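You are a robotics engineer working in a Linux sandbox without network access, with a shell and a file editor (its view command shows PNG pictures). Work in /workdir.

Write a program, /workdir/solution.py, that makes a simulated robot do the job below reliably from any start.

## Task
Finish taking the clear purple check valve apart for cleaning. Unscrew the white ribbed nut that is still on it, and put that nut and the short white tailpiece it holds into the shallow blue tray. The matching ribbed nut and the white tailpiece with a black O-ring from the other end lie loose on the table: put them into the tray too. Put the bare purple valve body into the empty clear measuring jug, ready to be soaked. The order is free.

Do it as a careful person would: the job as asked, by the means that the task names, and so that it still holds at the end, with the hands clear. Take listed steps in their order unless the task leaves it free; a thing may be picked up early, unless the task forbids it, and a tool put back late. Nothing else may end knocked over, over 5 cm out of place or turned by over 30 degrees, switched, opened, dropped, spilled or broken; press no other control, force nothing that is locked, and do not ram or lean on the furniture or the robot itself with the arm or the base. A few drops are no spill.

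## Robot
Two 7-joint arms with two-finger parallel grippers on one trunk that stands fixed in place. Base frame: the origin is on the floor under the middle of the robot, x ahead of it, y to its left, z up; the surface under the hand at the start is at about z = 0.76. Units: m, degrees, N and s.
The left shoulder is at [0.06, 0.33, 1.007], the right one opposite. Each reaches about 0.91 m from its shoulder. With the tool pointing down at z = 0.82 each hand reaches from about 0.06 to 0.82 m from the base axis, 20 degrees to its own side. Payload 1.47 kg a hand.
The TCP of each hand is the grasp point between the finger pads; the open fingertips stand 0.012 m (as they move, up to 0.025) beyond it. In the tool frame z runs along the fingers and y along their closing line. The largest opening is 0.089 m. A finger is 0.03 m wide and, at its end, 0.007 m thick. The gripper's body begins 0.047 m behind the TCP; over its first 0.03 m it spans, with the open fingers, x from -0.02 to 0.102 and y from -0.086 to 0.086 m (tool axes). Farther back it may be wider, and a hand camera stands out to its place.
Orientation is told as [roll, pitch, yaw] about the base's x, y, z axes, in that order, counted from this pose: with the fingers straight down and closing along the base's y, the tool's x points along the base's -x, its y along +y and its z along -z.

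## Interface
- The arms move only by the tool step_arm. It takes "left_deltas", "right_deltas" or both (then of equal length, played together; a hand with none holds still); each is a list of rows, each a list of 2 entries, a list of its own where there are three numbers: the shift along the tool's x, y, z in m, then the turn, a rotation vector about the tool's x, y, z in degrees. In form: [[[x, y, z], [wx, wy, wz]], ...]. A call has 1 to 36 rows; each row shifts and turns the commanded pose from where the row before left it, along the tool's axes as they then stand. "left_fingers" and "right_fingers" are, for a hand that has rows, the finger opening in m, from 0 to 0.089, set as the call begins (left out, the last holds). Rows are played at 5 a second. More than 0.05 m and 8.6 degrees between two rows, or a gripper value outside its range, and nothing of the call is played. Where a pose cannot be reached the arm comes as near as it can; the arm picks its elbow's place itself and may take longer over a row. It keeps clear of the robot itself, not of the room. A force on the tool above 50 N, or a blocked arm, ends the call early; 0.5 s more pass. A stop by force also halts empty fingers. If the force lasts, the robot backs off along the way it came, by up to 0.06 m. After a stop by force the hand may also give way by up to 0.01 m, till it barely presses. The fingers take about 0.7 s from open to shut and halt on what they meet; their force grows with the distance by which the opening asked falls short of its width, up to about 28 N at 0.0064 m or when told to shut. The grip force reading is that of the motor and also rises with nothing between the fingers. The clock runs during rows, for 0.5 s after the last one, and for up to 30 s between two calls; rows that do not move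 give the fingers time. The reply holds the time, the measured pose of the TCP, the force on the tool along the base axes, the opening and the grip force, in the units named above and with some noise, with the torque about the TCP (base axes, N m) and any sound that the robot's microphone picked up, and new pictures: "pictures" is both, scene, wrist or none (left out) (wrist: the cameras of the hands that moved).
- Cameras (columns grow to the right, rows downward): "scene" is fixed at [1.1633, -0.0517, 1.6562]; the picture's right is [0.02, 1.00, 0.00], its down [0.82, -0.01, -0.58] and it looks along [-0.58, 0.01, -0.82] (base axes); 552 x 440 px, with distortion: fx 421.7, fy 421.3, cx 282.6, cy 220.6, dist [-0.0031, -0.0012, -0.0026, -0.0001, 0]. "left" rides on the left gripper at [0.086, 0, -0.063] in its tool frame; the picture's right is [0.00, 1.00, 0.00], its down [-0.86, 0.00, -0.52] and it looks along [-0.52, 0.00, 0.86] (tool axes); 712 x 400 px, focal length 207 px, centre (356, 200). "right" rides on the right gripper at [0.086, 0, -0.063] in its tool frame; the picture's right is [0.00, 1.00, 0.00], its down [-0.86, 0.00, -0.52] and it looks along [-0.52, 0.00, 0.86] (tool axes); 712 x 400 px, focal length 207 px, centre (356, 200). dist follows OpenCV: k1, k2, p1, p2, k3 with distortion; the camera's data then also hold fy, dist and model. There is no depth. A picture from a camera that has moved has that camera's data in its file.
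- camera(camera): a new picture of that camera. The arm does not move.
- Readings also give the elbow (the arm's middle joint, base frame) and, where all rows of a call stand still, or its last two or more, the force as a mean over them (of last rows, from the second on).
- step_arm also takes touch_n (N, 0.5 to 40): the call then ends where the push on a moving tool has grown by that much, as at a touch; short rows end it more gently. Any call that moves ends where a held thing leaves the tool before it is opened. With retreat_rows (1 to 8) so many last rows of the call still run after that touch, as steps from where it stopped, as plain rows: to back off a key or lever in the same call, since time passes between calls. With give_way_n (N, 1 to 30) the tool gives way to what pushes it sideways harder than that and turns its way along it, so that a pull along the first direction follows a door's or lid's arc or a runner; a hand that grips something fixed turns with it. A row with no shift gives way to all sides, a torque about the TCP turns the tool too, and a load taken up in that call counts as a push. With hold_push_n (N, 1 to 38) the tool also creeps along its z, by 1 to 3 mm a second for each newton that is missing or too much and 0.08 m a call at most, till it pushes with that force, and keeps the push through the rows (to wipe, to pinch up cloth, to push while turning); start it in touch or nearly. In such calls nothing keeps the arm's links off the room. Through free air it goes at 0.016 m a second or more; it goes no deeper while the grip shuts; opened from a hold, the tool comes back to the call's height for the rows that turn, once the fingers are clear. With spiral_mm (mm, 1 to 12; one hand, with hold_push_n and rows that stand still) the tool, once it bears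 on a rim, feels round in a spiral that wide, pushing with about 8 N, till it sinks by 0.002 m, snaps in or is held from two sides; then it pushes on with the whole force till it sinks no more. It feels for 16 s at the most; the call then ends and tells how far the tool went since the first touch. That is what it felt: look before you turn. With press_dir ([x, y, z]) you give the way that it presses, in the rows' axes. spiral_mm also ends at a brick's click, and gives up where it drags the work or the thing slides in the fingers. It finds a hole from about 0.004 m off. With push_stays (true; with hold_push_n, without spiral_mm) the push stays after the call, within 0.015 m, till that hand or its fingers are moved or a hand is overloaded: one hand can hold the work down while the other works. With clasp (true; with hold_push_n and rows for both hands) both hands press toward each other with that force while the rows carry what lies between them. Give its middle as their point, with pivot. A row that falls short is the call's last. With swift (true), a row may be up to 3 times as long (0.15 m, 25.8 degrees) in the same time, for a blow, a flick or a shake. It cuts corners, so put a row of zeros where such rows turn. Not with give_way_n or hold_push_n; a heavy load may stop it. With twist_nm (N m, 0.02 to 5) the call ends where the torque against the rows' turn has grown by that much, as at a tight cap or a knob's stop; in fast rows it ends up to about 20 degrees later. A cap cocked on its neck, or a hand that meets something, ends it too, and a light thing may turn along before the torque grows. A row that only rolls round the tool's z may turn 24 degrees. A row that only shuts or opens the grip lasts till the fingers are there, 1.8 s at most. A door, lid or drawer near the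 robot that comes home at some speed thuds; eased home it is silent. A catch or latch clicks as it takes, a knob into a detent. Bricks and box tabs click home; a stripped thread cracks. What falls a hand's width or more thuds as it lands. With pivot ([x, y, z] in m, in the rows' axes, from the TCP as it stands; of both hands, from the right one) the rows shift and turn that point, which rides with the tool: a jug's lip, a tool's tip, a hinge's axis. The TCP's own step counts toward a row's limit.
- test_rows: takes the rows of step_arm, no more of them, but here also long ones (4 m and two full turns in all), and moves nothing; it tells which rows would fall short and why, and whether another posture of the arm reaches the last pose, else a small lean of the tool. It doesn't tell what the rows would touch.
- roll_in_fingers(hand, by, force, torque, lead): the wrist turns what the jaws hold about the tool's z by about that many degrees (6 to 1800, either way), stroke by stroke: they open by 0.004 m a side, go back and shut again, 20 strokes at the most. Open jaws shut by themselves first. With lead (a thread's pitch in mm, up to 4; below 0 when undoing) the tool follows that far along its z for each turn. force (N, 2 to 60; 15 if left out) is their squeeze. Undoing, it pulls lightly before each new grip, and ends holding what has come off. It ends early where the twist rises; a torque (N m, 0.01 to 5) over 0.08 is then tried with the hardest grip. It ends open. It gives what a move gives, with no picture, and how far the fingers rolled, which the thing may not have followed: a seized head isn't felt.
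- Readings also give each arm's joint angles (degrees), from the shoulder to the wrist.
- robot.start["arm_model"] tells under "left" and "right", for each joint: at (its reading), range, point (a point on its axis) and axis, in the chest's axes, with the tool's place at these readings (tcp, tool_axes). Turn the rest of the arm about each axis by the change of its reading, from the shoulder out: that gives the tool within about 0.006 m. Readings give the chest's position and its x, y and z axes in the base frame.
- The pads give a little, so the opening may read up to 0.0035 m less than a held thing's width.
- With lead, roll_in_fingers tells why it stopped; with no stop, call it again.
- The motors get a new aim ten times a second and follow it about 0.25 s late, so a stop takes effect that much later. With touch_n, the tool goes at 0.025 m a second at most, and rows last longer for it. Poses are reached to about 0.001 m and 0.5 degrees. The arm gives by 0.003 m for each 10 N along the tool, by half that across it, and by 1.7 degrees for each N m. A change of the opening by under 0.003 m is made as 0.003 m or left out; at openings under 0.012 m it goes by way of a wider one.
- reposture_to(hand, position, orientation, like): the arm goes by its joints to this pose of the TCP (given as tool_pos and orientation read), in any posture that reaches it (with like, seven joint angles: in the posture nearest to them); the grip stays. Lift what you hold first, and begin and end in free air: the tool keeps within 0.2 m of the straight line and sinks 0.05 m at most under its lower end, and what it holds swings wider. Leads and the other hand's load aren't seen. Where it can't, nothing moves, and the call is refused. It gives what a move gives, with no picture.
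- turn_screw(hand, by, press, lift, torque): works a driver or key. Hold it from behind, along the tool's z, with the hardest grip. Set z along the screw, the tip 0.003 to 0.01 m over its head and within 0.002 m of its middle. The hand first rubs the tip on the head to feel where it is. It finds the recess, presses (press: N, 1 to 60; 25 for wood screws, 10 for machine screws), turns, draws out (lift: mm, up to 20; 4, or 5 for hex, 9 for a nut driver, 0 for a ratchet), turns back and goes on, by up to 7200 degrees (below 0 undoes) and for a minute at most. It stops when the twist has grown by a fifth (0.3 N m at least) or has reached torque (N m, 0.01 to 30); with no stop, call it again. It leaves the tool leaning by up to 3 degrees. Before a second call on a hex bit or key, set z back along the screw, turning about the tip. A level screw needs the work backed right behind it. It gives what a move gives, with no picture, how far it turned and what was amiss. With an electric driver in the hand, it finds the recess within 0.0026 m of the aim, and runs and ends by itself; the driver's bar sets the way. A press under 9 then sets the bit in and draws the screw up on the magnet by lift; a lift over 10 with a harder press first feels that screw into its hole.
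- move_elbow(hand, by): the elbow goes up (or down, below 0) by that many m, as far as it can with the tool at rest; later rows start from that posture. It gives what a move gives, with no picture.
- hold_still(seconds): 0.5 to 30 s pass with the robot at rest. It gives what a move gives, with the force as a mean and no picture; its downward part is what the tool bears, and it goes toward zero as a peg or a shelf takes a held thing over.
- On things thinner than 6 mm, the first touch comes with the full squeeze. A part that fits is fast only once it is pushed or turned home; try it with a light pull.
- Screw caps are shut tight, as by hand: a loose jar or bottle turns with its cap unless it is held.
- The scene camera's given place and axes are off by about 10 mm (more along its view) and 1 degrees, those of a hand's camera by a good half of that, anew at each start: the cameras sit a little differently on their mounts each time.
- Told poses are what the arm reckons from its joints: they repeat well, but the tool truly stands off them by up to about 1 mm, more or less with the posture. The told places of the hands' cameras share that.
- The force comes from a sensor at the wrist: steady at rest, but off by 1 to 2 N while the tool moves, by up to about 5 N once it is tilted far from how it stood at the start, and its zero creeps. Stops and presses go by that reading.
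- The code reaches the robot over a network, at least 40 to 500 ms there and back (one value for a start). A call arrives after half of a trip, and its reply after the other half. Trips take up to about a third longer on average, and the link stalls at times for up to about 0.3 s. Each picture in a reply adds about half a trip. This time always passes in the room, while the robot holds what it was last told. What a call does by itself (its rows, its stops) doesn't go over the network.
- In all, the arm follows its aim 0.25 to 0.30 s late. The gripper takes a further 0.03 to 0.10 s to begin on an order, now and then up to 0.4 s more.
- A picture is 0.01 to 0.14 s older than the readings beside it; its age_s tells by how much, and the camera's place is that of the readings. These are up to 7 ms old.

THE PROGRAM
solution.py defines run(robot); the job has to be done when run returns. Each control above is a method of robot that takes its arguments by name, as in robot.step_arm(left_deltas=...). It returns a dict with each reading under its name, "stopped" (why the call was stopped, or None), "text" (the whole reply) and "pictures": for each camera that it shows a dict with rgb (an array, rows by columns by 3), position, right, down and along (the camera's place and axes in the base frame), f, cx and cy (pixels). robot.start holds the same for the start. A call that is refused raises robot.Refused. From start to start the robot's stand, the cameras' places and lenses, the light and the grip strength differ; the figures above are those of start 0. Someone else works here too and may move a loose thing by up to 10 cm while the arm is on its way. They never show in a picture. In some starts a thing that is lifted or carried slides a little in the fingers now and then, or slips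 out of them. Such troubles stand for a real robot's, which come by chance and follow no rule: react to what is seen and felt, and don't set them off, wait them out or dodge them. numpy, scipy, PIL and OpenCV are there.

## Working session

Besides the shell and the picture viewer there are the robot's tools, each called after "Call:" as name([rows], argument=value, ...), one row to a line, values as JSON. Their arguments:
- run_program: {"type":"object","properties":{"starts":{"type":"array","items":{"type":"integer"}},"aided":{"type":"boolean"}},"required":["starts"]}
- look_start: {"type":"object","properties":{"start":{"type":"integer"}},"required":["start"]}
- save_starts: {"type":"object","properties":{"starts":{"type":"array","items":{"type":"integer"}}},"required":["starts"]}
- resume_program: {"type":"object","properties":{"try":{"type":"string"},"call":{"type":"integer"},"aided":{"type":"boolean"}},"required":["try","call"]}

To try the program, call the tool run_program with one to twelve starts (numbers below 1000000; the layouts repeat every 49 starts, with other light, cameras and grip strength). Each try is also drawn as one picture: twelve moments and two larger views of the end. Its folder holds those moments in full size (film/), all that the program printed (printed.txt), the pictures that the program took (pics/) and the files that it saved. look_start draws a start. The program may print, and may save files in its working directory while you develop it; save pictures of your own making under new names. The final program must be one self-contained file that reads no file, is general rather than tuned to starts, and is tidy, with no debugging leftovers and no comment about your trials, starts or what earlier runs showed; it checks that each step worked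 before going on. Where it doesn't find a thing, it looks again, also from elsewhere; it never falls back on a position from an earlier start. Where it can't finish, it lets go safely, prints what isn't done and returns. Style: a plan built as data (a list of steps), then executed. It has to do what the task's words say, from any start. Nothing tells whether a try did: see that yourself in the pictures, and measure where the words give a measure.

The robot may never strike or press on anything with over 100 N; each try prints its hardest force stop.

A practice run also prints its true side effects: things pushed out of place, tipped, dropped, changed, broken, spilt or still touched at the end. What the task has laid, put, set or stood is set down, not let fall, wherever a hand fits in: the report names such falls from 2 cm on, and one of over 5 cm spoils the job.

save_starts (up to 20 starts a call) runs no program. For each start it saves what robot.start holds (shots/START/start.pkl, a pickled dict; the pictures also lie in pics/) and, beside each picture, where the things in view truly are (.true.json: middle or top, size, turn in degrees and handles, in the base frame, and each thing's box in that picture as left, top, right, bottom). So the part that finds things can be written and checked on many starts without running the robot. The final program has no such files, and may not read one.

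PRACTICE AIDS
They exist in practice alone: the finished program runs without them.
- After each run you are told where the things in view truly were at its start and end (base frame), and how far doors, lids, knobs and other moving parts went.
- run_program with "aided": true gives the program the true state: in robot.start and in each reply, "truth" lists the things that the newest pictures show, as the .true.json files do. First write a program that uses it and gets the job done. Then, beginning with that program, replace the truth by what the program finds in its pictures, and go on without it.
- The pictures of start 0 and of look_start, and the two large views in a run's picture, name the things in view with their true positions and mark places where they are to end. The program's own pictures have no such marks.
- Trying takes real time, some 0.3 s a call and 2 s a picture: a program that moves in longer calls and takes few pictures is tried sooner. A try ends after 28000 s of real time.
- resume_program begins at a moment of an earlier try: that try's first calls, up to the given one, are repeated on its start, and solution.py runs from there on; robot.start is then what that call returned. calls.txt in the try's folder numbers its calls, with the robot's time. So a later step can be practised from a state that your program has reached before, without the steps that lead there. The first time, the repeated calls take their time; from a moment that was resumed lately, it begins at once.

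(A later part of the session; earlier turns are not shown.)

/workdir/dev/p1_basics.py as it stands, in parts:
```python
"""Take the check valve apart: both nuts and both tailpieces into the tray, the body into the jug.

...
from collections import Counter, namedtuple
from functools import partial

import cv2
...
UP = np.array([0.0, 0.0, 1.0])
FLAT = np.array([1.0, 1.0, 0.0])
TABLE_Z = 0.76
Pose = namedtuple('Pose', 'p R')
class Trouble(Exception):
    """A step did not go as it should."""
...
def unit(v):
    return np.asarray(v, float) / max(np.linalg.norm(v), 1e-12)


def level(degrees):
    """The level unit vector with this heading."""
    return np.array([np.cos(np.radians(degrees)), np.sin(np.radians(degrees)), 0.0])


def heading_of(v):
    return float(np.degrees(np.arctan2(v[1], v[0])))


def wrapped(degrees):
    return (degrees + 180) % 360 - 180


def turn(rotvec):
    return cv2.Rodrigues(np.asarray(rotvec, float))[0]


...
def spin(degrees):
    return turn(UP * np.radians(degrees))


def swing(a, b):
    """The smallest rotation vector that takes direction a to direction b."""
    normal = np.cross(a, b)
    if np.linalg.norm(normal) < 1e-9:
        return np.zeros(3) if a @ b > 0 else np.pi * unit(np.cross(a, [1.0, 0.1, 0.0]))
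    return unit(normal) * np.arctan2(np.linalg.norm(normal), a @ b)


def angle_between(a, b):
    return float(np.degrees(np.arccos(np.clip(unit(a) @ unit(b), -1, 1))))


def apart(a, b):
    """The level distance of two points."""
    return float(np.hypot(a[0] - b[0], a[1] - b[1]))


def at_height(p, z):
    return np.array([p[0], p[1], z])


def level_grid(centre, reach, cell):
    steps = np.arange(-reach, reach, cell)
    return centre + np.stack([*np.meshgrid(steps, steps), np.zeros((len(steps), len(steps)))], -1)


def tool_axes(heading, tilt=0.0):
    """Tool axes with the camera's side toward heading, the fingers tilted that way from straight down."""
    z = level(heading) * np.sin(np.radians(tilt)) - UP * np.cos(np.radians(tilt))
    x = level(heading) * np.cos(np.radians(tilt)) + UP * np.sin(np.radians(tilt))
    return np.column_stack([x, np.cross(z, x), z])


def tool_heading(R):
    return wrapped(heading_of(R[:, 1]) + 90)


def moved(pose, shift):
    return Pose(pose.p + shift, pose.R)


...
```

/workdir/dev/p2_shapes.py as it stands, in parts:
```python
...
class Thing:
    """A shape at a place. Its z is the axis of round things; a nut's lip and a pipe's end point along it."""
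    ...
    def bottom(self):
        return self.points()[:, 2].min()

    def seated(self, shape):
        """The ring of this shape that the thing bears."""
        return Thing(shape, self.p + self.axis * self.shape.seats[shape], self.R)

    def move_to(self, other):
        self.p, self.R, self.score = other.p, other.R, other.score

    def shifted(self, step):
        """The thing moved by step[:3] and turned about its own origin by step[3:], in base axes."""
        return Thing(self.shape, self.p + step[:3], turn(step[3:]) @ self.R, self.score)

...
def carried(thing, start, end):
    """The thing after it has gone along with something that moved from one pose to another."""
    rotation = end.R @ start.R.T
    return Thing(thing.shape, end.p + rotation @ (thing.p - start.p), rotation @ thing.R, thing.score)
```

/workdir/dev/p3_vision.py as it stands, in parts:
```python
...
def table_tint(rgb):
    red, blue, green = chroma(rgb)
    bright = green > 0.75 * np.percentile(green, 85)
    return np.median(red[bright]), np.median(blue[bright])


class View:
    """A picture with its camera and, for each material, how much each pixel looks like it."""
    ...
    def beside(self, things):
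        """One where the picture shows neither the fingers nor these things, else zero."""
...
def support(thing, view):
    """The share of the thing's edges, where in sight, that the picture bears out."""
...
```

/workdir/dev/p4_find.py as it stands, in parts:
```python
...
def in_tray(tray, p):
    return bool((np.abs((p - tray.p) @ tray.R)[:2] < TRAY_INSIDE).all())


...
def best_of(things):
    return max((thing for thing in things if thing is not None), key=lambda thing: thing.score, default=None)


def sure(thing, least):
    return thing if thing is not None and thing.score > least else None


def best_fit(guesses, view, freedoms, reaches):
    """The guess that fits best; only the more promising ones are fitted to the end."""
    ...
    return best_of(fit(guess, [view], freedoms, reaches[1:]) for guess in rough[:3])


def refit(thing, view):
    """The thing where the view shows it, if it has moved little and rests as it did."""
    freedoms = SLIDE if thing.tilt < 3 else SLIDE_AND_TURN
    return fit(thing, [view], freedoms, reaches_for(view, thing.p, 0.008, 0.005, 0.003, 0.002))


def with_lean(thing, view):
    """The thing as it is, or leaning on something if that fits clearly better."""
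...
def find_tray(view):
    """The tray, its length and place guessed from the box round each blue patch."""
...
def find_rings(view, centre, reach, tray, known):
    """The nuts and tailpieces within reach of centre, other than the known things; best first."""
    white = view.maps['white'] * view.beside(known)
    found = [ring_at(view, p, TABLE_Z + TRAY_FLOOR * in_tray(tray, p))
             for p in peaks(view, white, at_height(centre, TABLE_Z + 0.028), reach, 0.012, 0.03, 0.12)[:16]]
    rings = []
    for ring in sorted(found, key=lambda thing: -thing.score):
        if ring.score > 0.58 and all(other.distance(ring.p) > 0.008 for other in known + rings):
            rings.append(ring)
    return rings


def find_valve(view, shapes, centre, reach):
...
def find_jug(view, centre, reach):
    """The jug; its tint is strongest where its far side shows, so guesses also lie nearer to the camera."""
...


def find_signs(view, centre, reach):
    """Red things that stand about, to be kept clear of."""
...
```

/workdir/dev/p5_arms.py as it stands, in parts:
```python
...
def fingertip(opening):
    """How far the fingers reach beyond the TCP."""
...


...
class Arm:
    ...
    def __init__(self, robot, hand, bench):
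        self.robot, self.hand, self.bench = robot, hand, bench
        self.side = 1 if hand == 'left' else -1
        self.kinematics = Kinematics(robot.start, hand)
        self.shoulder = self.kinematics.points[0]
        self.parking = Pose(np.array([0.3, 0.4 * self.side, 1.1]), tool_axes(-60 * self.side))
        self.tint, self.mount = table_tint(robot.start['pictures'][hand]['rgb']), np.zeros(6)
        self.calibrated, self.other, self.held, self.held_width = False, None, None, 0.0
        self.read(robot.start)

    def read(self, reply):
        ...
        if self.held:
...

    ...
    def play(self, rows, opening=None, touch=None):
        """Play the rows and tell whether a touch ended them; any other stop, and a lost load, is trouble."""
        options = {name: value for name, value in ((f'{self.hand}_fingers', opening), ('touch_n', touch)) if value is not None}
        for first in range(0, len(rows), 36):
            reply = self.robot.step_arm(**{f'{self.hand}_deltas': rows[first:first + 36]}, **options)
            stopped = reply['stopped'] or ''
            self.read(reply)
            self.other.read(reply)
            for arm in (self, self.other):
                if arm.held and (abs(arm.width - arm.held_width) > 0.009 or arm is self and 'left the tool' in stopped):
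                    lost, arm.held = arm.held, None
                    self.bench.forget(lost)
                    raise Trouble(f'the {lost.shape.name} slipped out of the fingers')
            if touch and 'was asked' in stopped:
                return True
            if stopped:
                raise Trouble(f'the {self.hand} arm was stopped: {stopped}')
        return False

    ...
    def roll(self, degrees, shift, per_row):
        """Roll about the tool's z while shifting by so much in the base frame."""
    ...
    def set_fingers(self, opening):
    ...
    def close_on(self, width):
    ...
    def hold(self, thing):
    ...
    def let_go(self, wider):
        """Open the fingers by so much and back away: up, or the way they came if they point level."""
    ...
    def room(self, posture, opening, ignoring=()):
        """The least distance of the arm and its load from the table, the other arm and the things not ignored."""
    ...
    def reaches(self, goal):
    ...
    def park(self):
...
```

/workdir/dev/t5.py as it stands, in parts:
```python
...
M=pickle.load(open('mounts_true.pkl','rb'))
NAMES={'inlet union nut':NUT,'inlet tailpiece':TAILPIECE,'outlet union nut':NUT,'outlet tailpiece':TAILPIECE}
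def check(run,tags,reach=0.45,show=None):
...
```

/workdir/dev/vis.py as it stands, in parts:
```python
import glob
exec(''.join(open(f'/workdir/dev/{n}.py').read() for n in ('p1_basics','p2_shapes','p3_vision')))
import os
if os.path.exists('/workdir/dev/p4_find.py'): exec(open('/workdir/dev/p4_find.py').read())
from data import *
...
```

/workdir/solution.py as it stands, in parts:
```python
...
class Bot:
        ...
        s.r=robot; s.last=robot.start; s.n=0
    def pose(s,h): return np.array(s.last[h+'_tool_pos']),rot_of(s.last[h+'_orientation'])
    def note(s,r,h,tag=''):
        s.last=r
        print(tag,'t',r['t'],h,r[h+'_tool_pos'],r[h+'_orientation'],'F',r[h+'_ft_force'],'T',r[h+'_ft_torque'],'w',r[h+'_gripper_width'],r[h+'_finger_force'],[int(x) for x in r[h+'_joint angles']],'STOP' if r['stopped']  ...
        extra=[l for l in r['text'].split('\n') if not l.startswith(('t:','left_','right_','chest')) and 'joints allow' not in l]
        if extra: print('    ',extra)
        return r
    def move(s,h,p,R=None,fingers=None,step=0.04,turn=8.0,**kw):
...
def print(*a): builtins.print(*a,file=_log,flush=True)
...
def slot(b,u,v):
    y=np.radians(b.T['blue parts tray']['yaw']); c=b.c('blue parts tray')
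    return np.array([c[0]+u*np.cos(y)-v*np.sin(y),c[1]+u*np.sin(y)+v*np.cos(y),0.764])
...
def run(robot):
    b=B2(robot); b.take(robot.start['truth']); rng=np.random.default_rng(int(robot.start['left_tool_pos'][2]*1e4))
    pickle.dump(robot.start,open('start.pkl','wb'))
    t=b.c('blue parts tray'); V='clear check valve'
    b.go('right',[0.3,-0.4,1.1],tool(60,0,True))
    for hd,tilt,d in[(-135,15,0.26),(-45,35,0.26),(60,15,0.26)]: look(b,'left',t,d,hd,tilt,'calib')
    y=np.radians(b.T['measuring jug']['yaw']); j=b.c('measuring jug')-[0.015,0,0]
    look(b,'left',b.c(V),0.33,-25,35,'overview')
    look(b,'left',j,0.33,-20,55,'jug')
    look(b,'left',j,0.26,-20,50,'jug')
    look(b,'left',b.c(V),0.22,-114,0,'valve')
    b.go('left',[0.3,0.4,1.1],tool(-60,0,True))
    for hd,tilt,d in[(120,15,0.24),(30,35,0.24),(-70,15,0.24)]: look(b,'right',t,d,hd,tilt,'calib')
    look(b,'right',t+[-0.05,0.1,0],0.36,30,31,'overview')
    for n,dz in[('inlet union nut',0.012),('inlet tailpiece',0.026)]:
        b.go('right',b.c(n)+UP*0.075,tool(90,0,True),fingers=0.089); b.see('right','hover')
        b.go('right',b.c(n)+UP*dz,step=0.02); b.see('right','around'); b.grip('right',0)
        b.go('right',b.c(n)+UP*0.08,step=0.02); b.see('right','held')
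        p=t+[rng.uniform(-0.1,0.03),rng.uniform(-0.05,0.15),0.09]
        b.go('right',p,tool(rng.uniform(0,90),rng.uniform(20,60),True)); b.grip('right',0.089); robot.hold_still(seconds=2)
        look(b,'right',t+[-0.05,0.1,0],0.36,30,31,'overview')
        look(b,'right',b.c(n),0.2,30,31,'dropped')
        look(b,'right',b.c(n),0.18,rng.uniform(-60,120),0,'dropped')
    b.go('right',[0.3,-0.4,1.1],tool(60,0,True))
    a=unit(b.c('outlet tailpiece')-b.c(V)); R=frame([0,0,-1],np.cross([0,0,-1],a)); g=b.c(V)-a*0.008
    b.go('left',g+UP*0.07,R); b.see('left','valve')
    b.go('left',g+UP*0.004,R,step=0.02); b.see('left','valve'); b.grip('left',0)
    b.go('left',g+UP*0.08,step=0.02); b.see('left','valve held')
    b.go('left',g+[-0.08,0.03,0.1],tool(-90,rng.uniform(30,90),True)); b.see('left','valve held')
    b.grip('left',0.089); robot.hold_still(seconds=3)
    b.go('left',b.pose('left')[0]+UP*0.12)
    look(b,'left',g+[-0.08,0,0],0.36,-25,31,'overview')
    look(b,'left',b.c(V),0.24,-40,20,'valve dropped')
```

```bash
cd /workdir/dev && cat > p6_job.py <<'E'


# ---------------------------------------------------------------- what is on the bench

WORK_PLACE = np.array([0.5, 0.06, TABLE_Z])  # where both hands work at ease
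SLOTS = {NUT: np.array([0.0235, 0.0222, 0.0]), TAILPIECE: np.array([0.0531, -0.0281, 0.0])}  # and opposite; tray axes


class Bench:
    """What is known of the things on the table; None stands for a thing that has to be looked for."""

    def __init__(self):
        self.tray = self.jug = self.valve = self.lost_at = None
        self.rings, self.signs = [], []
        self.stage, self.valve_shapes = VALVE, [VALVE]
        self.grid = level_grid(WORK_PLACE, 0.22, 0.01)
        self.bare = np.zeros(self.grid.shape[:2], np.float32)

    def obstacles(self):
        spout = self.jug and Thing.along(JUG_WITH_SPOUT, self.jug.p)
        return [thing for thing in (self.tray, self.jug, spout, self.valve, *self.rings, *self.signs) if thing]

    def laid(self):
        """The rings in the tray."""
        return [ring for ring in self.rings if self.tray and in_tray(self.tray, ring.p) and ring.bottom() < TABLE_Z + 0.04]

    def loose(self, shape):
        return [ring for ring in self.rings if ring.shape is shape and ring not in self.laid()]

    def lacking(self, shape, rings):
        """How many rings of this shape are neither on the valve nor among these."""
        return 2 - (shape in self.stage.seats) - sum(ring.shape is shape for ring in rings)

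    def rings_found(self):
        return all(self.lacking(shape, self.rings) <= 0 for shape in SLOTS)

    def all_found(self):
        return bool(self.tray and self.jug and self.valve) and self.rings_found()

    def slots(self, shape):
        return self.tray.place(np.array([SLOTS[shape], -SLOTS[shape]]))

    def untidy(self):
        """The rings in the tray that lean, or that take the room of those still to come."""
        laid = self.laid()
        return [ring for ring in laid if ring.tilt > 8
                or len(laid) < 4 and min(apart(ring.p, slot) for slot in self.slots(ring.shape)) > 0.008]

    def body_in_jug(self):
        return bool(self.jug and self.valve) and self.stage is BODY and apart(self.valve.p, self.jug.p) < 0.04

    def forget(self, thing):
        gone = [thing] + (self.laid() if thing is self.tray else [])
        self.rings = [ring for ring in self.rings if ring not in gone]
        self.tray, self.jug, self.valve = (None if known is thing else known for known in (self.tray, self.jug, self.valve))
        self.lost_at = at_height(thing.p, TABLE_Z)

    def set_tray(self, tray):
        """Take the tray's new place; what lies in it goes along."""
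        if self.tray:
            if tray.R[:, 0] @ self.tray.R[:, 0] < 0:
                tray.R = tray.R @ spin(180)
            for ring in self.laid():
                ring.move_to(carried(ring, self.tray, tray))
        self.tray = tray

    def set_valve(self, valve):
        self.valve, self.stage = valve, valve.shape

    def see_valve(self, view, centre, reach):
        """The valve as the view shows it, in the jug or on the table; None if it does not."""
        if self.jug and self.stage is BODY and angle_between(view.p - self.jug.p, UP) < 25:
            inside = self.jug.p + UP * (JUG_FLOOR + BODY.half_length)
            if view.at(view.maps['purple'], level_grid(inside, 0.025, 0.003)).mean() > 0.25:
                return Thing.along(BODY, inside)
        valve = find_valve(view, self.valve_shapes, centre, reach)
        return valve and (valve if valve.upright else with_lean(valve, view))

    def see_all(self, view, centre, reach):
        """Take in whatever an overview shows within reach of centre, except what lies in the tray."""
        tray = sure(find_tray(view), 0.7)
        if tray and (self.tray is None or apart(tray.p, self.tray.p) > 0.015):
            self.set_tray(tray)
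        self.jug = sure(find_jug(view, centre, reach), 0.4) or self.jug
        valve = self.see_valve(view, centre, reach)
        if valve:
            self.set_valve(valve)
        signs = find_signs(view, centre, reach)
        self.signs = signs + [old for old in self.signs if all(apart(old.p, sign.p) > 0.12 for sign in signs)]
        for ring in find_rings(view, centre, reach, self.tray, [thing for thing in (self.valve, *self.laid()) if thing]):
            if not (self.tray and in_tray(self.tray, ring.p)):
                self.rings = [old for old in self.rings if apart(old.p, ring.p) > 0.035] + [ring]

    def see_tray(self, view, held):
        """Take in what a close view shows in the tray and round it."""
        laid = [ring for ring in self.laid() if ring is not held]
        kept = list(filter(None, (sure(refit(ring, view), 0.75) for ring in laid)))
        self.rings = [ring for ring in self.rings if ring not in laid] + kept
        known = [thing for thing in (self.valve, *self.rings) if thing]
        self.rings += [with_lean(ring, view) for ring in find_rings(view, self.tray.p, 0.11, self.tray, known)]

    def stations(self, thing):
        """Places on the table for the thing, with their costs: bare, roomy and near the work place."""
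        points = self.grid[::2, ::2].reshape(-1, 3)
        gaps = np.min([other.distance(points + UP * 0.015) for other in self.obstacles() if other is not thing]
                      + [np.ones(len(points))], axis=0)
        costs = (np.linalg.norm(points - WORK_PLACE, axis=1) / 0.05 + np.maximum(0.11 - gaps, 0) / 0.02
                 + 20 * (1 - cv2.blur(self.bare, (9, 9))[::2, ::2].ravel()))
        return [(points[i], costs[i]) for i in np.argsort(costs)[:12]]

    def places_in_tray(self, ring):
        """Places on the tray's floor for the ring, with their costs: clear of the walls and the others, near a slot."""
        laid = [other for other in self.laid() if other is not ring]
        local = level_grid(UP * TRAY_FLOOR, 0.06, 0.001).reshape(-1, 3)
        points = self.tray.place(local)
        gaps = np.min([(TRAY_INSIDE - np.abs(local[:, :2])).min(1)]
                      + [other.distance(points + UP * z) for other in laid for z in (0.003, 0.015, 0.028)], axis=0)
        gaps -= ring.shape.radius
        for slot in self.slots(ring.shape):
            costs = 100 * np.linalg.norm((points - slot) * FLAT, axis=1) - 200 * np.minimum(gaps, 0.004) + 100 * (gaps < 0.0012)
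            best = costs.argmin()
            yield points[best], costs[best] + 5 * min(apart(slot, other.p) for other in laid or [ring])


# ---------------------------------------------------------------- ways to grip and to set down

GRIP_HEIGHT = {NUT: 0.002, TAILPIECE: 0.0125}  # over the middle; a tailpiece is held above the tray's rim
REST_GAP = 0.005  # set-down ways end so far above the resting place


def grip_width(shape):
    return 0.0455 if shape is TAILPIECE else 2 * shape.radius


def grasp(point, R, width, depth):
    """The pose in which the point lies between the pads, so deep behind the fingertips."""
    return Pose(point - R[:, 2] * (fingertip(width) - depth), R)


def grips_from_above(arm, ring):
    for off, tilt in product(range(-90, 91, 15), (0, 15, 30)):
        R = turn(swing(UP, ring.top_end)) @ tool_axes(arm.azimuth(ring.p) + off, tilt)
        grip = grasp(ring.p + ring.top_end * (GRIP_HEIGHT[ring.shape] + tilt / 4000), R, grip_width(ring.shape), 0.01)
        for spare, cost in ((0.026, 0.0), (0.012, 0.8)):
            yield Way(cost + abs(off) / 200 + tilt / 8, [moved(grip, ring.top_end * 0.06), grip], 2 * ring.shape.radius + spare)


def grips_across(arm, thing):
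    """Grips on a lying thing; with the camera toward the end that is to be uppermost, the hand can stand it up."""
    along, depth, tilts = (0.01, 0.01, (-25, -15)) if thing.shape in SLOTS else (-0.008, 0.016, (0, -15, 15, -30, 30))
    for end, (rank, tilt), lean in product((thing.axis, -thing.axis), enumerate(tilts), (0, 10, -10, 20, -20)):
        top = thing.axis if thing.shape.seats else end
        R = turn(end * np.radians(lean)) @ turn(swing(unit(end * FLAT), end)) @ tool_axes(heading_of(end), tilt)
        grip = grasp(thing.p + top * along, R, grip_width(thing.shape), depth)
        awkward = abs(wrapped(heading_of(end) - arm.azimuth(thing.p))) / 180
        cost = rank + abs(lean) / 15 + awkward + 5 * (top @ end < 0 or tilt > 0)
        for spare, more in ((0.028, 0.0), (0.014, 0.8)):
            yield Way(cost + more, [moved(grip, UP * 0.065), grip], 2 * thing.shape.radius + spare)


def level_heading(arm, p):
    """The heading for level fingers at p: across the line from the shoulder, which keeps the wrist off the table."""
    return arm.azimuth(p) - 58 * arm.side


def grips_from_the_side(arm, valve):
    for off in (0, -12, 12, -25, 25, -40, 116 * arm.side):
        R = tool_axes(level_heading(arm, valve.p) + off, 90)
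        grip = grasp(valve.p - UP * 0.008, R, grip_width(BODY), 0.016)
        yield Way(abs(off) / 30, [moved(grip, -R[:, 2] * 0.055), grip], FULL_OPENING)


def grips_on_the_thread(arm, body, tilt):
    for off in (0, -30, 30, -60, 60):
        R = tool_axes(arm.azimuth(body.p) - 30 * arm.side + off, tilt)
        grip = grasp(body.p + UP * (BODY.half_length + 0.002), R, THREAD_WIDTH, 0.017)
        yield Way(abs(off) / 60, [moved(grip, -R[:, 2] * 0.07), grip], 0.08)


def setting(arm, place, heading, upright=True):
    """The pose, with this heading, in which the load rests on the place: upright, or as it hangs now."""
    load, R = arm.held, arm.pose.R
    if upright:
        top = load.top_end if load.upright or load.shape.seats else load.axis * np.sign(load.axis @ R[:, 0])
        R = turn(swing(top, UP)) @ R
    R = spin(heading - tool_heading(R)) @ R
    load = carried(load, arm.pose, Pose(np.zeros(3), R))
    return Pose(place - at_height(load.p, load.bottom()), R)


def way_down(cost, rest, height, opening):
    return Way(cost, [moved(rest, UP * height), moved(rest, UP * REST_GAP)], opening)


def ways_onto_table(arm):
    """The load stands up at a station; if it cannot, it lies there so that the next grip can stand it up."""
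    reversed_grip = not arm.held.upright and bool(arm.held.shape.seats) and arm.held.axis @ arm.pose.R[:, 0] < 0
    for (place, cost), off in product(arm.bench.stations(arm.held), (0, -15, 15, -30, 30, 58 * arm.side)):
        heading, cost = level_heading(arm, place) + off, cost + abs(off) / 30
        yield way_down(cost, setting(arm, place, heading), 0.04, arm.width + 0.02)
        if not arm.held.upright:
            yield way_down(cost + 30, setting(arm, place, heading + 180 * reversed_grip, False), 0.04, arm.width + 0.02)


def ways_into_tray(arm):
    for (place, cost), off in product(arm.bench.places_in_tray(arm.held), range(-105, 106, 15)):
        heading = arm.azimuth(place) + off
        turning = abs(wrapped(heading - tool_heading(arm.pose.R))) / 300
        yield way_down(cost + turning, setting(arm, place, heading), 0.047, arm.width + 0.008)


def ways_into_jug(arm):
    """The body may go in off-centre, for reach, and end a little above the floor, where the rim bars the fingers."""
    jug = arm.bench.jug
    heading = arm.azimuth(jug.p)
    for nearer, short in product(np.arange(0, 0.017, 0.002), np.arange(-REST_GAP, 0.025, 0.003)):
        rest = setting(arm, jug.p + UP * (JUG_FLOOR + short) - level(heading) * nearer, heading)
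        yield way_down(300 * short + 100 * nearer, rest, JUG_RIM + 0.013 - short, arm.width + 0.006)


def tilt_for_jug(arm):
    """The steepest slant of the fingers with which the arm reaches over the jug."""
    jug = arm.bench.jug
    heading = arm.azimuth(jug.p)
    for nearer, tilt in product((0.007, 0.016), range(35, 66, 5)):
        top = jug.p + UP * (JUG_RIM + 2 * BODY.half_length + 0.02) - level(heading) * nearer
        if arm.reaches(grasp(top, tool_axes(heading, tilt), THREAD_WIDTH, 0.017)):
            return tilt
    raise Trouble('the jug is out of reach')


# ---------------------------------------------------------------- the job

OVERVIEW, CLOSE = 0.36, 0.2
SEARCH_PLACES = [np.array([x, y, TABLE_Z]) for x, y in
                 ((0.62, 0.0), (0.85, 0.0), (0.45, 0.12), (0.45, -0.2), (0.72, 0.2), (0.72, -0.22), (1.0, 0.15), (1.0, -0.15))]
STROKE, NUT_GRIP = 300, 0.008


class Job:
    def __init__(self, robot):
        self.robot, self.bench = robot, Bench()
        self.left, self.right = Arm(robot, 'left', self.bench), Arm(robot, 'right', self.bench)
        self.left.other, self.right.other = self.right, self.left
        self.confirmed = False

    # looking

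    def arm_for(self, p, liked):
        """The liked arm if p is well within its reach, else the nearer one."""
        return liked if apart(liked.shoulder, p) < 0.78 else min(liked, liked.other, key=lambda arm: apart(arm.shoulder, p))

    def clear_for(self, arm):
        """Free the arm of the valve, and get the other one out of its way unless that holds the valve."""
        if arm.held and arm.held is self.bench.valve and arm.held.bottom() < TABLE_Z + 0.01:
            arm.let_go(FULL_OPENING)
        if not arm.other.held:
            arm.other.park()

    def look(self, arm, target, distance, offs=(0, 40, -40, 80, -80), tilt=31):
        """A view from above; where the arm cannot get over the target, from nearer its shoulder or from higher."""
        self.clear_for(arm)
        azimuth, ways = arm.azimuth(target), []
        for off, nearer, higher in product(offs, (0, 0.04, 0.08, 0.14, 0.2), (0, 0.05, 0.12)):
            R = tool_axes(azimuth + off, tilt)
            p = target - level(azimuth) * nearer - R @ (CAMERA_AXIS * (distance + higher) + CAMERA_PLACE)
            ways.append(Way(abs(off - offs[0]) / 100 + 15 * nearer + 20 * higher, [Pose(p, R)], FULL_OPENING))
        arm.take([way._replace(opening=arm.width) for way in ways] if arm.held else ways, 'a viewpoint')
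        view = arm.view()
        if arm.held:
            view.open = view.beside([arm.held])
        self.bench.bare = np.maximum(self.bench.bare, view.at(view.maps['table'] * view.open, self.bench.grid))
        return view

    def survey(self):
        """Look from one place after another till nothing is missing."""
        bench = self.bench
        self.free_hands()
        for arm in (self.left, self.right):
            if bench.lost_at is None and not bench.all_found():
                bench.see_all(arm.view(), SEARCH_PLACES[0], 0.36)
        for place in [bench.lost_at] * (bench.lost_at is not None) + SEARCH_PLACES:
            if not bench.all_found():
                bench.see_all(self.look(self.arm_for(place, self.right), place, OVERVIEW), place, 0.28)
                if bench.tray and not bench.rings_found() and apart(place, bench.tray.p) < 0.25:
                    self.inspect_tray(self.right)
        if not bench.all_found():
            raise Trouble('something is not to be seen anywhere')

    def calibrate(self, hand):
        """Find how the hand's camera truly sits, from several views of the tray."""
        arm, tray = getattr(self, hand), self.bench.tray
        views = [self.look(arm, tray.p, distance, (off, off * 0.8), tilt)
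                 for off, tilt, distance in ((100, 15, 0.26), (0, 35, 0.26), (0, 31, 0.17), (-100, 15, 0.26))]
        seen = find_tray(views[1])
        if seen:
            mount, seen = calibrate(views, seen)
        if not sure(seen, 0.8):
            self.bench.forget(tray)
            raise Trouble('the views of the tray do not agree')
        arm.mount, arm.tint, arm.calibrated = mount, np.median([table_tint(view.rgb) for view in views], axis=0), True
        self.bench.set_tray(seen)

    def inspect_tray(self, arm):
        bench = self.bench
        for _ in range(2):
            expected = bench.tray
            view = self.look(arm, expected.p + UP * 0.02, CLOSE)
            tray = sure(best_of((find_tray(view), refit(expected, view))), 0.55)
            if tray is None:
                bench.forget(expected)
                raise Trouble('the tray is no longer where it was')
            bench.set_tray(tray)
            if apart(tray.p, expected.p) < 0.03:
                break
        bench.see_tray(view, arm.held)

    def look_for_ring(self, arm, expected):
        bench = self.bench
        view = self.look(arm, expected.p, CLOSE)
        bench.forget(expected)
        found = find_rings(view, expected.p, 0.13, bench.tray, [thing for thing in (bench.valve, *bench.rings) if thing])
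        if not found:
            raise Trouble(f'the {expected.shape.name} is no longer where it was')
        ring = with_lean(min(found, key=lambda ring: apart(ring.p, expected.p)), view)
        bench.rings.append(ring)
        return ring

    def look_for_valve(self, arm):
        expected = self.bench.valve
        view = self.look(arm, expected.p, 0.27)
        self.bench.forget(expected)
        self.bench.see_all(view, expected.p, 0.25)
        if self.bench.valve is None:
            raise Trouble('the valve is no longer where it was')
        return self.bench.valve

    def see_jug(self, view):
        expected = self.bench.jug
        jug = sure(best_of((refit(expected, view), find_jug(view, expected.p, 0.14))), 0.3)
        if jug is None:
            self.bench.forget(expected)
            raise Trouble('the jug is no longer where it was')
        self.bench.jug = jug

    @staticmethod
    def see_load(arm, view):
        """Correct the load's place, where the view shows that it slid or swung in the fingers."""
        load, (x, y, z), none = arm.held, arm.pose.R.T, np.zeros(3)
        slide, pivot = np.r_[z, none], np.r_[np.cross(y, load.p - arm.pose.p), y]
        guesses = [load.shifted(slide * far + pivot * angle) for far in (0, 0.004, 0.008) for angle in (0, -0.12, 0.12)]
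        freedoms = np.array([np.r_[x, none] * 0.002, slide * 0.003, pivot * 0.04])
        seen = sure(best_fit(guesses, view, freedoms, (6, 4, 3, 2)), 0.55)
        if seen and seen.score > support(load, view) + 0.1:
            load.move_to(seen)

    # handling

    def approach(self, arm, thing, ways):
        """Bring the open fingers round the thing, after a last look that it is still there."""
        name = thing.shape.name
        grip = arm.take(ways, f'the {name}', [thing]).stops[-1]
        seen = sure(refit(thing, arm.view()), 0.45)
        if seen is None or apart(seen.p, thing.p) > 0.012:
            raise Trouble(f'the {name} is not where it was seen')
        aim = carried(Thing(thing.shape, *grip), thing, seen)
        thing.move_to(seen)
        if apart(aim.p, grip.p) > 0.003:
            arm.move(Pose(arm.pose.p + aim.p - grip.p, aim.R))
        if arm.move(Pose(aim.p, aim.R), step=0.005, touch=TOUCH):
            raise Trouble(f'the fingers met something on the way to the {name}')

    def pick_up(self, arm, thing, ways, width):
        self.approach(arm, thing, [way for way in ways if arm.room(Posture(way.stops[-1], None), width, [thing]) > 0])
        arm.close_on(width)
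        arm.hold(thing)
        arm.move(moved(arm.pose, UP * 0.05), step=0.0125)

    @staticmethod
    def lower(arm, way, beyond=0.008):
        """Lower the load by touch; tell whether it came to rest at the height that it should."""
        rest = moved(way.stops[-1], -UP * REST_GAP)
        if not arm.move(moved(rest, UP * 0.02), step=0.005, touch=TOUCH):
            arm.move(moved(rest, -UP * beyond), step=0.0025, touch=3.0)
        return arm.pose.p[2] < rest.p[2] + 0.011

    def put_on_table(self, arm):
        arm.take(ways_onto_table(arm), 'a free place')
        self.see_load(arm, arm.view())
        if not self.lower(arm, arm.take(ways_onto_table(arm), 'a free place'), 0.015):
            raise Trouble(f'the {arm.held.shape.name} met something above the table')
        arm.let_go(0.03)

    def lay_in_tray(self, arm):
        bench = self.bench
        for _ in range(3):
            arm.take(ways_into_tray(arm), 'a place in the tray')
            view = arm.view()
            self.see_load(arm, view)
            view.open = view.beside([arm.held])
            tray = sure(refit(bench.tray, view), 0.6)
            if tray:
                bench.set_tray(tray)
                way = arm.take(ways_into_tray(arm), 'a place in the tray')
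                if self.lower(arm, way):
                    arm.let_go(0.008)
                    return self.inspect_tray(arm)
                arm.move(way.stops[0])
            self.inspect_tray(arm)
        raise Trouble(f'the {arm.held.shape.name} does not come to rest in the tray')

    def stow(self, ring):
        """Lay the ring in the tray; one that lies on its side is only stood up."""
        arm = self.arm_for(ring.p, self.right)
        ring = self.look_for_ring(arm, ring)
        upright = ring.upright
        self.pick_up(arm, ring, (grips_from_above if upright else grips_across)(arm, ring), grip_width(ring.shape))
        if upright:
            self.lay_in_tray(arm)
        else:
            self.put_on_table(arm)

    def carry_off(self, arm, ring, barer):
        """Lift the gripped ring off the valve, which then has the barer shape, and lay it in the tray."""
        bench = self.bench
        bench.valve.shape = bench.stage = barer
        bench.valve_shapes = [VALVE, LOOSENED_VALVE, CAPPED_BODY, BODY]
        bench.rings.append(ring)
        arm.hold(ring)
        arm.move(moved(arm.pose, UP * (bench.valve.points()[:, 2].max() + 0.018 - ring.bottom())), step=0.01)
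        self.lay_in_tray(arm)

    def free_hands(self):
        """Set down whatever the hands hold, and back them away from things."""
        for arm in (self.right, self.left):
            if arm.held and arm.held.bottom() > TABLE_Z + 0.008:
                with suppress(Trouble, self.robot.Refused):
                    arm.move(moved(arm.pose, UP * 0.02))
                    self.put_on_table(arm)
            with suppress(Trouble, self.robot.Refused):
                if arm.held:
                    arm.move(moved(arm.pose, UP * (TABLE_Z - 0.01 - arm.held.bottom())), step=0.004, touch=TOUCH)
            with suppress(Trouble, self.robot.Refused):
                if arm.held or arm.room(Posture(arm.pose, arm.joints), arm.width) < 0.02 or arm.pose.p[2] < TABLE_Z + 0.06:
                    arm.let_go(0.014)

    # the steps

    def stow_loose(self, shape):
        self.stow(best_of(self.bench.loose(shape)))

    def tidy_tray(self):
        self.stow(max(self.bench.untidy(), key=lambda ring: ring.p[2]))

    def stand_valve(self):
        arm = self.arm_for(self.bench.valve.p, self.left)
        valve = self.look_for_valve(arm)
        if not valve.upright:
            self.pick_up(arm, valve, grips_across(arm, valve), grip_width(BODY))
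            self.put_on_table(arm)

    def hold_valve(self):
        arm, valve = self.left, self.bench.valve
        self.clear_for(arm)
        with self.forgetting(valve):
            self.approach(arm, valve, grips_from_the_side(arm, valve))
            arm.close_on(grip_width(BODY))
        arm.hold(valve)

    def reach_for_nut(self, arm, valve):
        """Look down on the nut from two sides and bring the fingers round it, the wrist wound back for a stroke."""
        above, views = valve.seated(NUT).p + UP * 0.1, []
        for off in (30, -STROKE / 2):
            arm.take([Way(abs(more), [Pose(above, tool_axes(arm.azimuth(above) + off + more))], 0.08) for more in (0, 15, 30)],
                     'the nut on the valve')
            views.append(arm.view())
        seen = sure(fit(valve, views, ANY_WAY[:5] * np.array([[1], [1], [0.05], [0.1], [0.1]])), 0.4)
        if seen is None:
            raise Trouble('the nut is not where it should be')
        valve.move_to(seen)
        grip = Pose(valve.seated(NUT).p + UP * NUT_GRIP, tool_axes(tool_heading(arm.pose.R)))
        if arm.move(moved(grip, UP * 0.045)) or arm.move(grip, step=0.005, touch=TOUCH):
            raise Trouble('the fingers met something on the way to the nut')

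    def unscrew_nut(self):
        arm, valve = self.right, self.bench.valve
        with self.forgetting(valve):
            self.reach_for_nut(arm, valve)
            height, lead = arm.pose.p[2], UP * THREAD_PITCH / 360
            for _ in range(8):
                arm.close_on(grip_width(NUT))
                arm.roll(-30, lead * 30, per_row=5)
                arm.roll(30 - STROKE, lead * (STROKE - 30), per_row=20)
                height += lead[2] * STROKE
                if not arm.move(moved(arm.pose, UP * 0.01), step=0.0015, touch=TOUCH):
                    break
                arm.set_fingers(0.075)
                arm.roll(STROKE, UP * (height - arm.pose.p[2]), per_row=23)
            else:
                raise Trouble('the nut does not come off')
            arm.close_on(grip_width(NUT))
        self.carry_off(arm, Thing.along(NUT, arm.pose.p - UP * NUT_GRIP), CAPPED_BODY)

    def lift_off_tailpiece(self):
        arm, valve = self.right, self.bench.valve
        self.clear_for(arm)
        with self.forgetting(valve):
            self.approach(arm, valve, grips_from_above(arm, valve.seated(TAILPIECE)))
            arm.close_on(grip_width(TAILPIECE))
        self.carry_off(arm, valve.seated(TAILPIECE), BODY)

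    def soak_body(self):
        bench = self.bench
        arm = min(self.left, self.right, key=lambda arm: apart(arm.shoulder, bench.jug.p) - 0.003 * arm.side)
        self.clear_for(arm.other if arm.other.held else arm)
        self.see_jug(self.look(arm, bench.jug.p + UP * 0.05, 0.3))
        body, tilt = bench.valve, tilt_for_jug(arm)
        with self.forgetting(body):
            self.pick_up(arm, body, grips_on_the_thread(arm, body, tilt), THREAD_WIDTH)
        heading = arm.azimuth(bench.jug.p)
        arm.take([Way(back + 2 * height, [setting(arm, bench.jug.p - level(heading) * back + UP * height, heading)], arm.width)
                  for back in (0.14, 0.18, 0.22) for height in (0.04, 0.07, 0.12)], 'the jug')
        view = arm.view()
        view.open = view.beside([body])
        self.see_jug(view)
        way = arm.take(ways_into_jug(arm), 'the inside of the jug', [JUG_WITH_SPOUT])
        if not self.lower(arm, way, 0.003):
            arm.move(way.stops[0])
            raise Trouble('the valve body does not go into the jug')
        arm.let_go(0.006)
        view = self.look(arm, bench.jug.p + UP * 0.05, 0.3)
        bench.forget(body)
        self.see_jug(view)
        bench.see_all(view, bench.jug.p, 0.15)

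    def confirm(self):
        self.inspect_tray(self.right)
        self.confirmed = True

    @contextmanager
    def forgetting(self, thing):
        """After trouble in here the thing is looked for anew."""
        try:
            yield
        except Trouble:
            self.bench.forget(thing)
            raise

    def finish(self):
        self.free_hands()
        for arm in (self.left, self.right):
            with suppress(Trouble, self.robot.Refused):
                arm.park()


# ---------------------------------------------------------------- the plan

Step = namedtuple('Step', 'goal done ready act tries')


def valve_stands(bench):
    return bool(bench.valve) and bench.valve.upright


PLAN = [
    Step('the tray, the jug, the valve and its loose parts are found',
         lambda job, bench: bench.all_found(), lambda job, bench: True, Job.survey, 12),
    Step('the left camera is calibrated',
         lambda job, bench: job.left.calibrated, lambda job, bench: bench.tray, partial(Job.calibrate, hand='left'), 3),
    Step('the right camera is calibrated',
         lambda job, bench: job.right.calibrated, lambda job, bench: bench.tray, partial(Job.calibrate, hand='right'), 3),
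    Step('what is in the tray lies flat and leaves room for the rest',
         lambda job, bench: not bench.untidy(), lambda job, bench: True, Job.tidy_tray, 5),
    Step('every nut that is off the valve lies in the tray',
         lambda job, bench: bench.lacking(NUT, bench.laid()) <= 0, lambda job, bench: bench.tray and bench.loose(NUT),
         partial(Job.stow_loose, shape=NUT), 10),
    Step('every tailpiece that is off the valve lies in the tray',
         lambda job, bench: bench.lacking(TAILPIECE, bench.laid()) <= 0, lambda job, bench: bench.tray and bench.loose(TAILPIECE),
         partial(Job.stow_loose, shape=TAILPIECE), 10),
    Step('the valve stands on its bare end',
         lambda job, bench: valve_stands(bench), lambda job, bench: bench.valve, Job.stand_valve, 8),
    Step('the valve is held while its nut is on it',
         lambda job, bench: job.left.held or NUT not in bench.stage.seats, lambda job, bench: valve_stands(bench),
         Job.hold_valve, 8),
    Step('the nut is unscrewed and laid in the tray',
         lambda job, bench: NUT not in bench.stage.seats, lambda job, bench: job.left.held and bench.tray, Job.unscrew_nut, 5),
    Step('the tailpiece is lifted off and laid in the tray',
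         lambda job, bench: bench.stage is BODY, lambda job, bench: bench.stage is CAPPED_BODY and bench.valve and bench.tray,
         Job.lift_off_tailpiece, 5),
    Step('the bare body is in the jug',
         lambda job, bench: bench.body_in_jug(), lambda job, bench: bench.stage is BODY and valve_stands(bench) and bench.jug,
         Job.soak_body, 6),
    Step('a last look at the tray is taken',
         lambda job, bench: job.confirmed, lambda job, bench: bench.tray, Job.confirm, 2),
]


def run(robot):
    job, tries = Job(robot), Counter()

    def undone():
        return [step for step in PLAN if not step.done(job, job.bench)]

    while step := next((step for step in undone() if step.ready(job, job.bench) and tries[step] < step.tries), None):
        tries[step] += 1
        try:
            step.act(job)
        except (Trouble, robot.Refused) as trouble:
            print(f'Trouble on the way to "{step.goal}": {trouble}')
            job.free_hands()
    job.finish()
    print('\n'.join(f'Not done: {step.goal}' for step in undone()) or 'Done.')
E
python3 - <<'E'
s=open('/workdir/dev/p1_basics.py').read()
s=s.replace('from functools import partial\n','from contextlib import contextmanager, suppress\nfrom functools import partial\nfrom itertools import product\n')
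open('/workdir/dev/p1_basics.py','w').write(s)
s=open('/workdir/dev/p4_find.py').read()
s=s.replace("freedoms = SLIDE if thing.tilt < 3 else SLIDE_AND_TURN","freedoms = SLIDE if thing.tilt < 3 and thing.shape is not TRAY else SLIDE_AND_TURN")
s=s.replace("TRAY_FLOOR * in_tray(tray, p))","TRAY_FLOOR * in_tray(tray, p))").replace("return bool((np.abs((p - tray.p) @ tray.R)[:2] < TRAY_INSIDE).all())","return tray is not None and bool((np.abs((p - tray.p) @ tray.R)[:2] < TRAY_INSIDE).all())")
open('/workdir/dev/p4_find.py','w').write(s)
s=open('/workdir/dev/p6_job.py').read()
s=s.replace("if self.tray and in_tray(self.tray, ring.p) and ring","if in_tray(self.tray, ring.p) and ring").replace("if not (self.tray and in_tray(self.tray, ring.p)):","if not in_tray(self.tray, ring.p):")
open('/workdir/dev/p6_job.py','w').write(s)
E
cat > footer.py <<'E'


# ================= DEV LOGGING
import pickle as _pk, time as _time, traceback as _tb
_log=open('log.txt','w'); _S=dict(n=0,T={},t=0,cpu=_time.process_time())
def _p(*a): print(*a,file=_log,flush=True)
def _f(v,k=3): return '['+' '.join(f'{x:.{k}f}' for x in v)+']'
_NAMES={'valve':['clear check valve'],'nut':['inlet union nut','outlet union nut'],'tailpiece':['inlet tailpiece','outlet tailpiece'],'tray':['blue parts tray'],'jug':['measuring jug']}
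def _d(t):
    if t is None: return 'None'
    s=f'{t.shape.name} {_f(t.p)} tilt {t.tilt:.0f} s={t.score:.2f}'
    c=[]
    for n in _NAMES.get(t.shape.name.split()[0],[]):
        if n in _S['T']:
            T=_S['T'][n]; p=np.array(T['centre'],float)
            if n=='measuring jug': p=at_height(p-0.015*level(T['yaw']),TABLE_Z)
            if n=='blue parts tray': p[2]=TABLE_Z
            c.append((t.p-p,T.get('tilt')))
    if c:
        e,tl=min(c,key=lambda x:np.linalg.norm(x[0])); s+=f' ERR {_f(e*1000,1)} ({tl})'
    return s
class _Rob:
    def __init__(s,r): s.r=r; s.start=r.start; s.Refused=r.Refused; s.take(r.start); s.calls=0
    def take(s,r):
        for t in r.get('truth') or []:
            if 'centre' not in t: continue
            o=_S['T'].get(t['name'])
            if o is not None and np.linalg.norm(np.array(o['centre'])-t['centre'])>0.004 and 'ring' not in t['name'] and 'flap' not in t['name']: _p('      moved',t['name'],o['centre'],'->',t['centre'],t.get('tilt'))
            _S['T'][t['name']]=t
    def camera(s,camera):
        r=s.r.camera(camera=camera); _S['n']+=1; s.take(r); s.calls+=1
        _S['last']=r; _p(f'   #{s.calls} pic',_S['n'],camera); return r
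    def step_arm(s,**k):
        r=s.r.step_arm(**k); s.calls+=1; h='left' if 'left_deltas' in k else 'right'; _S['t']=r['t']
        R=Rot.from_euler('xyz',r[h+'_orientation'],degrees=True).as_matrix()@np.diag([-1.,1,-1])
        extra=[l for l in r['text'].split('\n') if not l.startswith(('t:','left_','right_','chest')) and 'joints allow' not in l and 'was asked' not in l]
        _p(f"   #{s.calls} t{r['t']} {h[0]} n{len(k[h+'_deltas'])}",_f(r[h+'_tool_pos'],4),f"h{tool_heading(R):.0f} t{angle_between(R[:,2],-UP):.0f} F",_f(r[h+'_ft_force'],1),'T',_f(r[h+'_ft_torque'],2),'w',r[h+'_gripper_width'],_f(r[h+'_joint angles'],0),'STOP' if r['stopped'] else '',extra or '')
        return r
    def __getattr__(s,n): return getattr(s.r,n)
def _wrap(cls,name,show):
    f=cls.__dict__[name]; static=isinstance(f,staticmethod); f=f.__func__ if static else f
    def g(*a,**k):
        r=f(*a,**k); s=show(r,*a,**k)
        if s: _p('  ',name,s)
        return r
    setattr(cls,name,staticmethod(g) if static else g)
def _all(b): return ''.join('\n        '+_d(t) for t in (b.tray,b.jug,b.valve,*b.rings))+f'\n        signs {[_f(s.p[:2],2) for s in b.signs]}'
_wrap(Bench,'see_all',lambda r,b,*a:_all(b))
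_wrap(Bench,'see_tray',lambda r,b,*a:''.join('\n        '+_d(t) for t in (b.tray,*b.rings)))
_wrap(Job,'look_for_ring',lambda r,*a:_d(r))
_wrap(Job,'see_jug',lambda r,j,*a:_d(j.bench.jug))
_wrap(Job,'see_load',lambda r,arm,view:_d(arm.held)+f' sup {support(arm.held,view):.2f}')
_wrap(Job,'reach_for_nut',lambda r,j,arm,v:_d(v)+' | '+_d(v.seated(NUT)))
_wrap(Arm,'take',lambda r,arm,ways,what,*a:f'{what} cost {r.cost:.2f} room {arm.room(Posture(r.stops[-1],None),r.opening,*a)*1000:.1f}')
def _view(arm,_v=Arm.view):
    v=_v(arm); _pk.dump(dict(_S['last'],tint=arm.tint,mount=arm.mount,pose=tuple(arm.pose),width=arm.width),open(f"shot{_S['n']:02d}_{arm.hand}.pkl",'wb')); return v
Arm.view=_view
def refit(t,v,_r=refit):
    r=_r(t,v); _p('      refit',_d(r),'by',_f((r.p-t.p)*1000,1)); return r
def calibrate(v,t,_c=calibrate):
    m,r=_c(v,t); _p('      calibrate',_f(m*1000,1),_d(r)); return m,r
def _act(step):
    def act(job):
        _p('STEP',step.goal,f"t={_S['t']} cpu={_time.process_time()-_S['cpu']:.0f}")
        try: step.act(job)
        except Exception as e:
            _p('TROUBLE',repr(e) if isinstance(e,Trouble) else _tb.format_exc()); raise
    return step._replace(act=act)
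PLAN=[_act(s) for s in PLAN]
def run(robot,_run=run):
    _run(_Rob(robot)); _p('END',_S['t'],f"cpu={_time.process_time()-_S['cpu']:.0f}")
E
cat > build.sh <<'E'
#!/bin/bash
cd /workdir/dev
python3 - "$@" <<'P'
import re,sys
s=''.join(open(f'{n}.py').read() for n in ('p1_basics','p2_shapes','p3_vision','p4_find','p5_arms','p6_job'))
s=re.sub(r'\n{4,}','\n\n\n',s)
open('final.py','w').write(s)
for extra in sys.argv[1:]: s+=open(extra+'.py').read()
open('../solution.py','w').write(s)
P
python3 -c "import ast;ast.parse(open('/workdir/solution.py').read())" && wc -l final.py
E
chmod +x build.sh; ./build.sh footer; python3 --version
cat > t9.py <<'E'
exec(open('final.py').read())
import pickle,json,time,sys
class R: pass
for i in range(0,40,1):
    r=R(); r.start=pickle.load(open(f'/workdir/shots/{i}/start.pkl','rb')); job=Job(r); b=job.bench; t0=time.time()
    T={}
    import glob
    for f in glob.glob(f'/workdir/shots/{i}/**/*.true.json',recursive=True):
        j=json.load(open(f)); j=j if isinstance(j,list) else j['things']
        for t in j: T[t['name']]=t
    out=''
    for arm in (job.left,job.right):
        if not b.all_found():
            b.see_all(View(r.start['pictures'][arm.hand],arm.tint,arm.mount),SEARCH_PLACES[0],0.36); out+=arm.hand[0]
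    def d(t,n,off=0):
        if t is None: return '   --   '
        return f"{apart(t.p,np.array(T[n]['centre'])-[off,0,0])*1000:.0f}/{t.score:.2f}"
    print(i,out,b.all_found(),d(b.tray,'blue parts tray'),d(b.jug,'measuring jug',0.015),d(b.valve,'clear check valve'),[(x.shape.name[0],d(x,'inlet union nut' if x.shape is NUT else 'inlet tailpiece')) for x in b.rings],len(b.signs),f'{time.time()-t0:.1f}s')
E
python3 t9.py
```

```text
1457 final.py
Python 3.13.15
0 l True 11/0.98 11/0.80 9/0.65 [('t', '13/0.81'), ('n', '10/0.81')] 0 1.2s
1 l True 7/0.79 4/0.78 3/0.55 [('t', '9/0.80'), ('n', '5/0.80')] 0 1.2s
2 l True 9/1.00 8/0.91 6/0.71 [('t', '6/0.97'), ('n', '8/0.88')] 1 1.1s
3 l True 14/0.86 7/0.85 10/0.62 [('t', '15/0.96'), ('n', '12/0.88')] 1 1.7s
4 l True 16/0.97 18/0.76 15/0.64 [('t', '14/0.94'), ('n', '14/0.84')] 0 1.4s
5 l True 11/1.00 12/0.81 10/0.67 [('t', '12/0.89'), ('n', '9/0.85')] 0 1.2s
6 l True 5/1.00 10/0.84 8/0.67 [('n', '2/0.88'), ('t', '3/0.83')] 1 1.4s
7 l True 18/0.96 20/0.83 18/0.61 [('t', '14/0.94'), ('n', '15/0.83')] 0 1.6s
8 l True 4/0.97 11/0.80 4/0.70 [('n', '2/0.96'), ('t', '6/0.82')] 1 1.6s
9 l True 9/1.00 9/0.81 8/0.76 [('t', '8/1.00'), ('n', '8/0.94')] 1 1.0s
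10 l True 13/1.00 9/0.87 12/0.67 [('t', '8/0.95'), ('n', '14/0.85')] 0 1.4s
11 l True 10/0.98 6/0.85 7/0.66 [('t', '2/0.84'), ('n', '8/0.84')] 0 1.1s
12 l True 14/0.98 20/0.73 15/0.75 [('t', '12/0.96'), ('n', '12/0.87')] 1 1.4s
13 l True 10/0.98 12/0.89 10/0.67 [('t', '2/0.91'), ('n', '8/0.91')] 0 1.1s
14 l True 14/1.00 14/0.84 12/0.75 [('t', '11/0.99'), ('n', '12/0.91')] 0 1.4s
15 l True 10/0.98 16/0.70 10/0.63 [('t', '11/0.88'), ('n', '9/0.88')] 1 1.9s
16 l True 8/1.00 22/0.82 14/0.63 [('n', '5/0.87'), ('t', '11/0.84')] 0 1.2s
17 l True 8/1.00 10/0.85 8/0.71 [('t', '6/0.97'), ('n', '7/0.87')] 1 0.7s
18 l True 6/0.98 9/0.85 6/0.62 [('t', '3/0.95'), ('n', '3/0.90')] 1 1.1s
19 l True 18/0.99 10/0.79 9/0.71 [('t', '12/0.96'), ('n', '14/0.90')] 1 1.3s
20 lr True 3/1.00 12/0.83 5/0.72 [('n', '1/0.91'), ('t', '3/0.87')] 1 2.5s
21 l True 9/0.99 8/0.91 7/0.73 [('t', '6/0.92'), ('n', '7/0.83')] 0 0.7s
22 l True 2/0.99 6/0.83 3/0.67 [('t', '8/0.96'), ('n', '1/0.87')] 0 1.1s
23 l True 5/0.99 6/0.84 5/0.63 [('t', '3/0.94'), ('n', '3/0.89')] 0 1.5s
24 l True 10/0.99 13/0.77 10/0.70 [('t', '9/0.92'), ('n', '10/0.85')] 0 0.8s
25 l True 6/0.99 2/0.87 2/0.71 [('t', '4/0.93'), ('n', '4/0.83')] 1 1.2s
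26 l True 7/1.00 10/0.84 6/0.74 [('t', '2/0.98'), ('n', '4/0.84')] 1 1.5s
27 l True 2/1.00 6/0.85 4/0.72 [('t', '3/0.97'), ('n', '1/0.87')] 0 1.2s
28 l True 5/0.94 12/0.94 6/0.65 [('t', '9/0.88'), ('n', '3/0.88')] 1 1.6s
29 l True 4/1.00 4/0.89 4/0.72 [('t', '2/0.97'), ('n', '3/0.89')] 0 1.3s
30 l True 5/0.89 8/0.76 8/0.57 [('t', '8/0.85'), ('n', '7/0.81')] 0 1.6s
31 lr True 13/1.00 18/0.91 9/0.61 [('t', '7/0.92'), ('n', '9/0.91')] 1 1.5s
32 l True 7/1.00 10/0.88 7/0.72 [('t', '3/0.97'), ('n', '4/0.87')] 1 1.0s
33 l True 15/0.97 16/0.88 12/0.65 [('t', '16/0.93'), ('n', '13/0.90')] 1 1.4s
34 l True 9/0.99 9/0.81 3/0.77 [('t', '3/1.00'), ('n', '6/0.93')] 1 0.7s
35 l True 5/1.00 12/0.86 7/0.70 [('t', '2/0.97'), ('n', '2/0.88')] 0 1.2s
36 l True 12/1.00 9/0.87 9/0.72 [('t', '14/0.97'), ('n', '11/0.91')] 1 1.3s
37 l True 8/0.94 11/0.73 10/0.65 [('t', '7/0.88'), ('n', '7/0.82')] 0 1.1s
38 l True 13/1.00 19/0.89 15/0.72 [('t', '12/0.98'), ('n', '12/0.92')] 1 0.8s
39 l True 19/0.99 19/0.82 15/0.71 [('n', '15/0.94'), ('t', '17/0.88')] 1 1.6s
```

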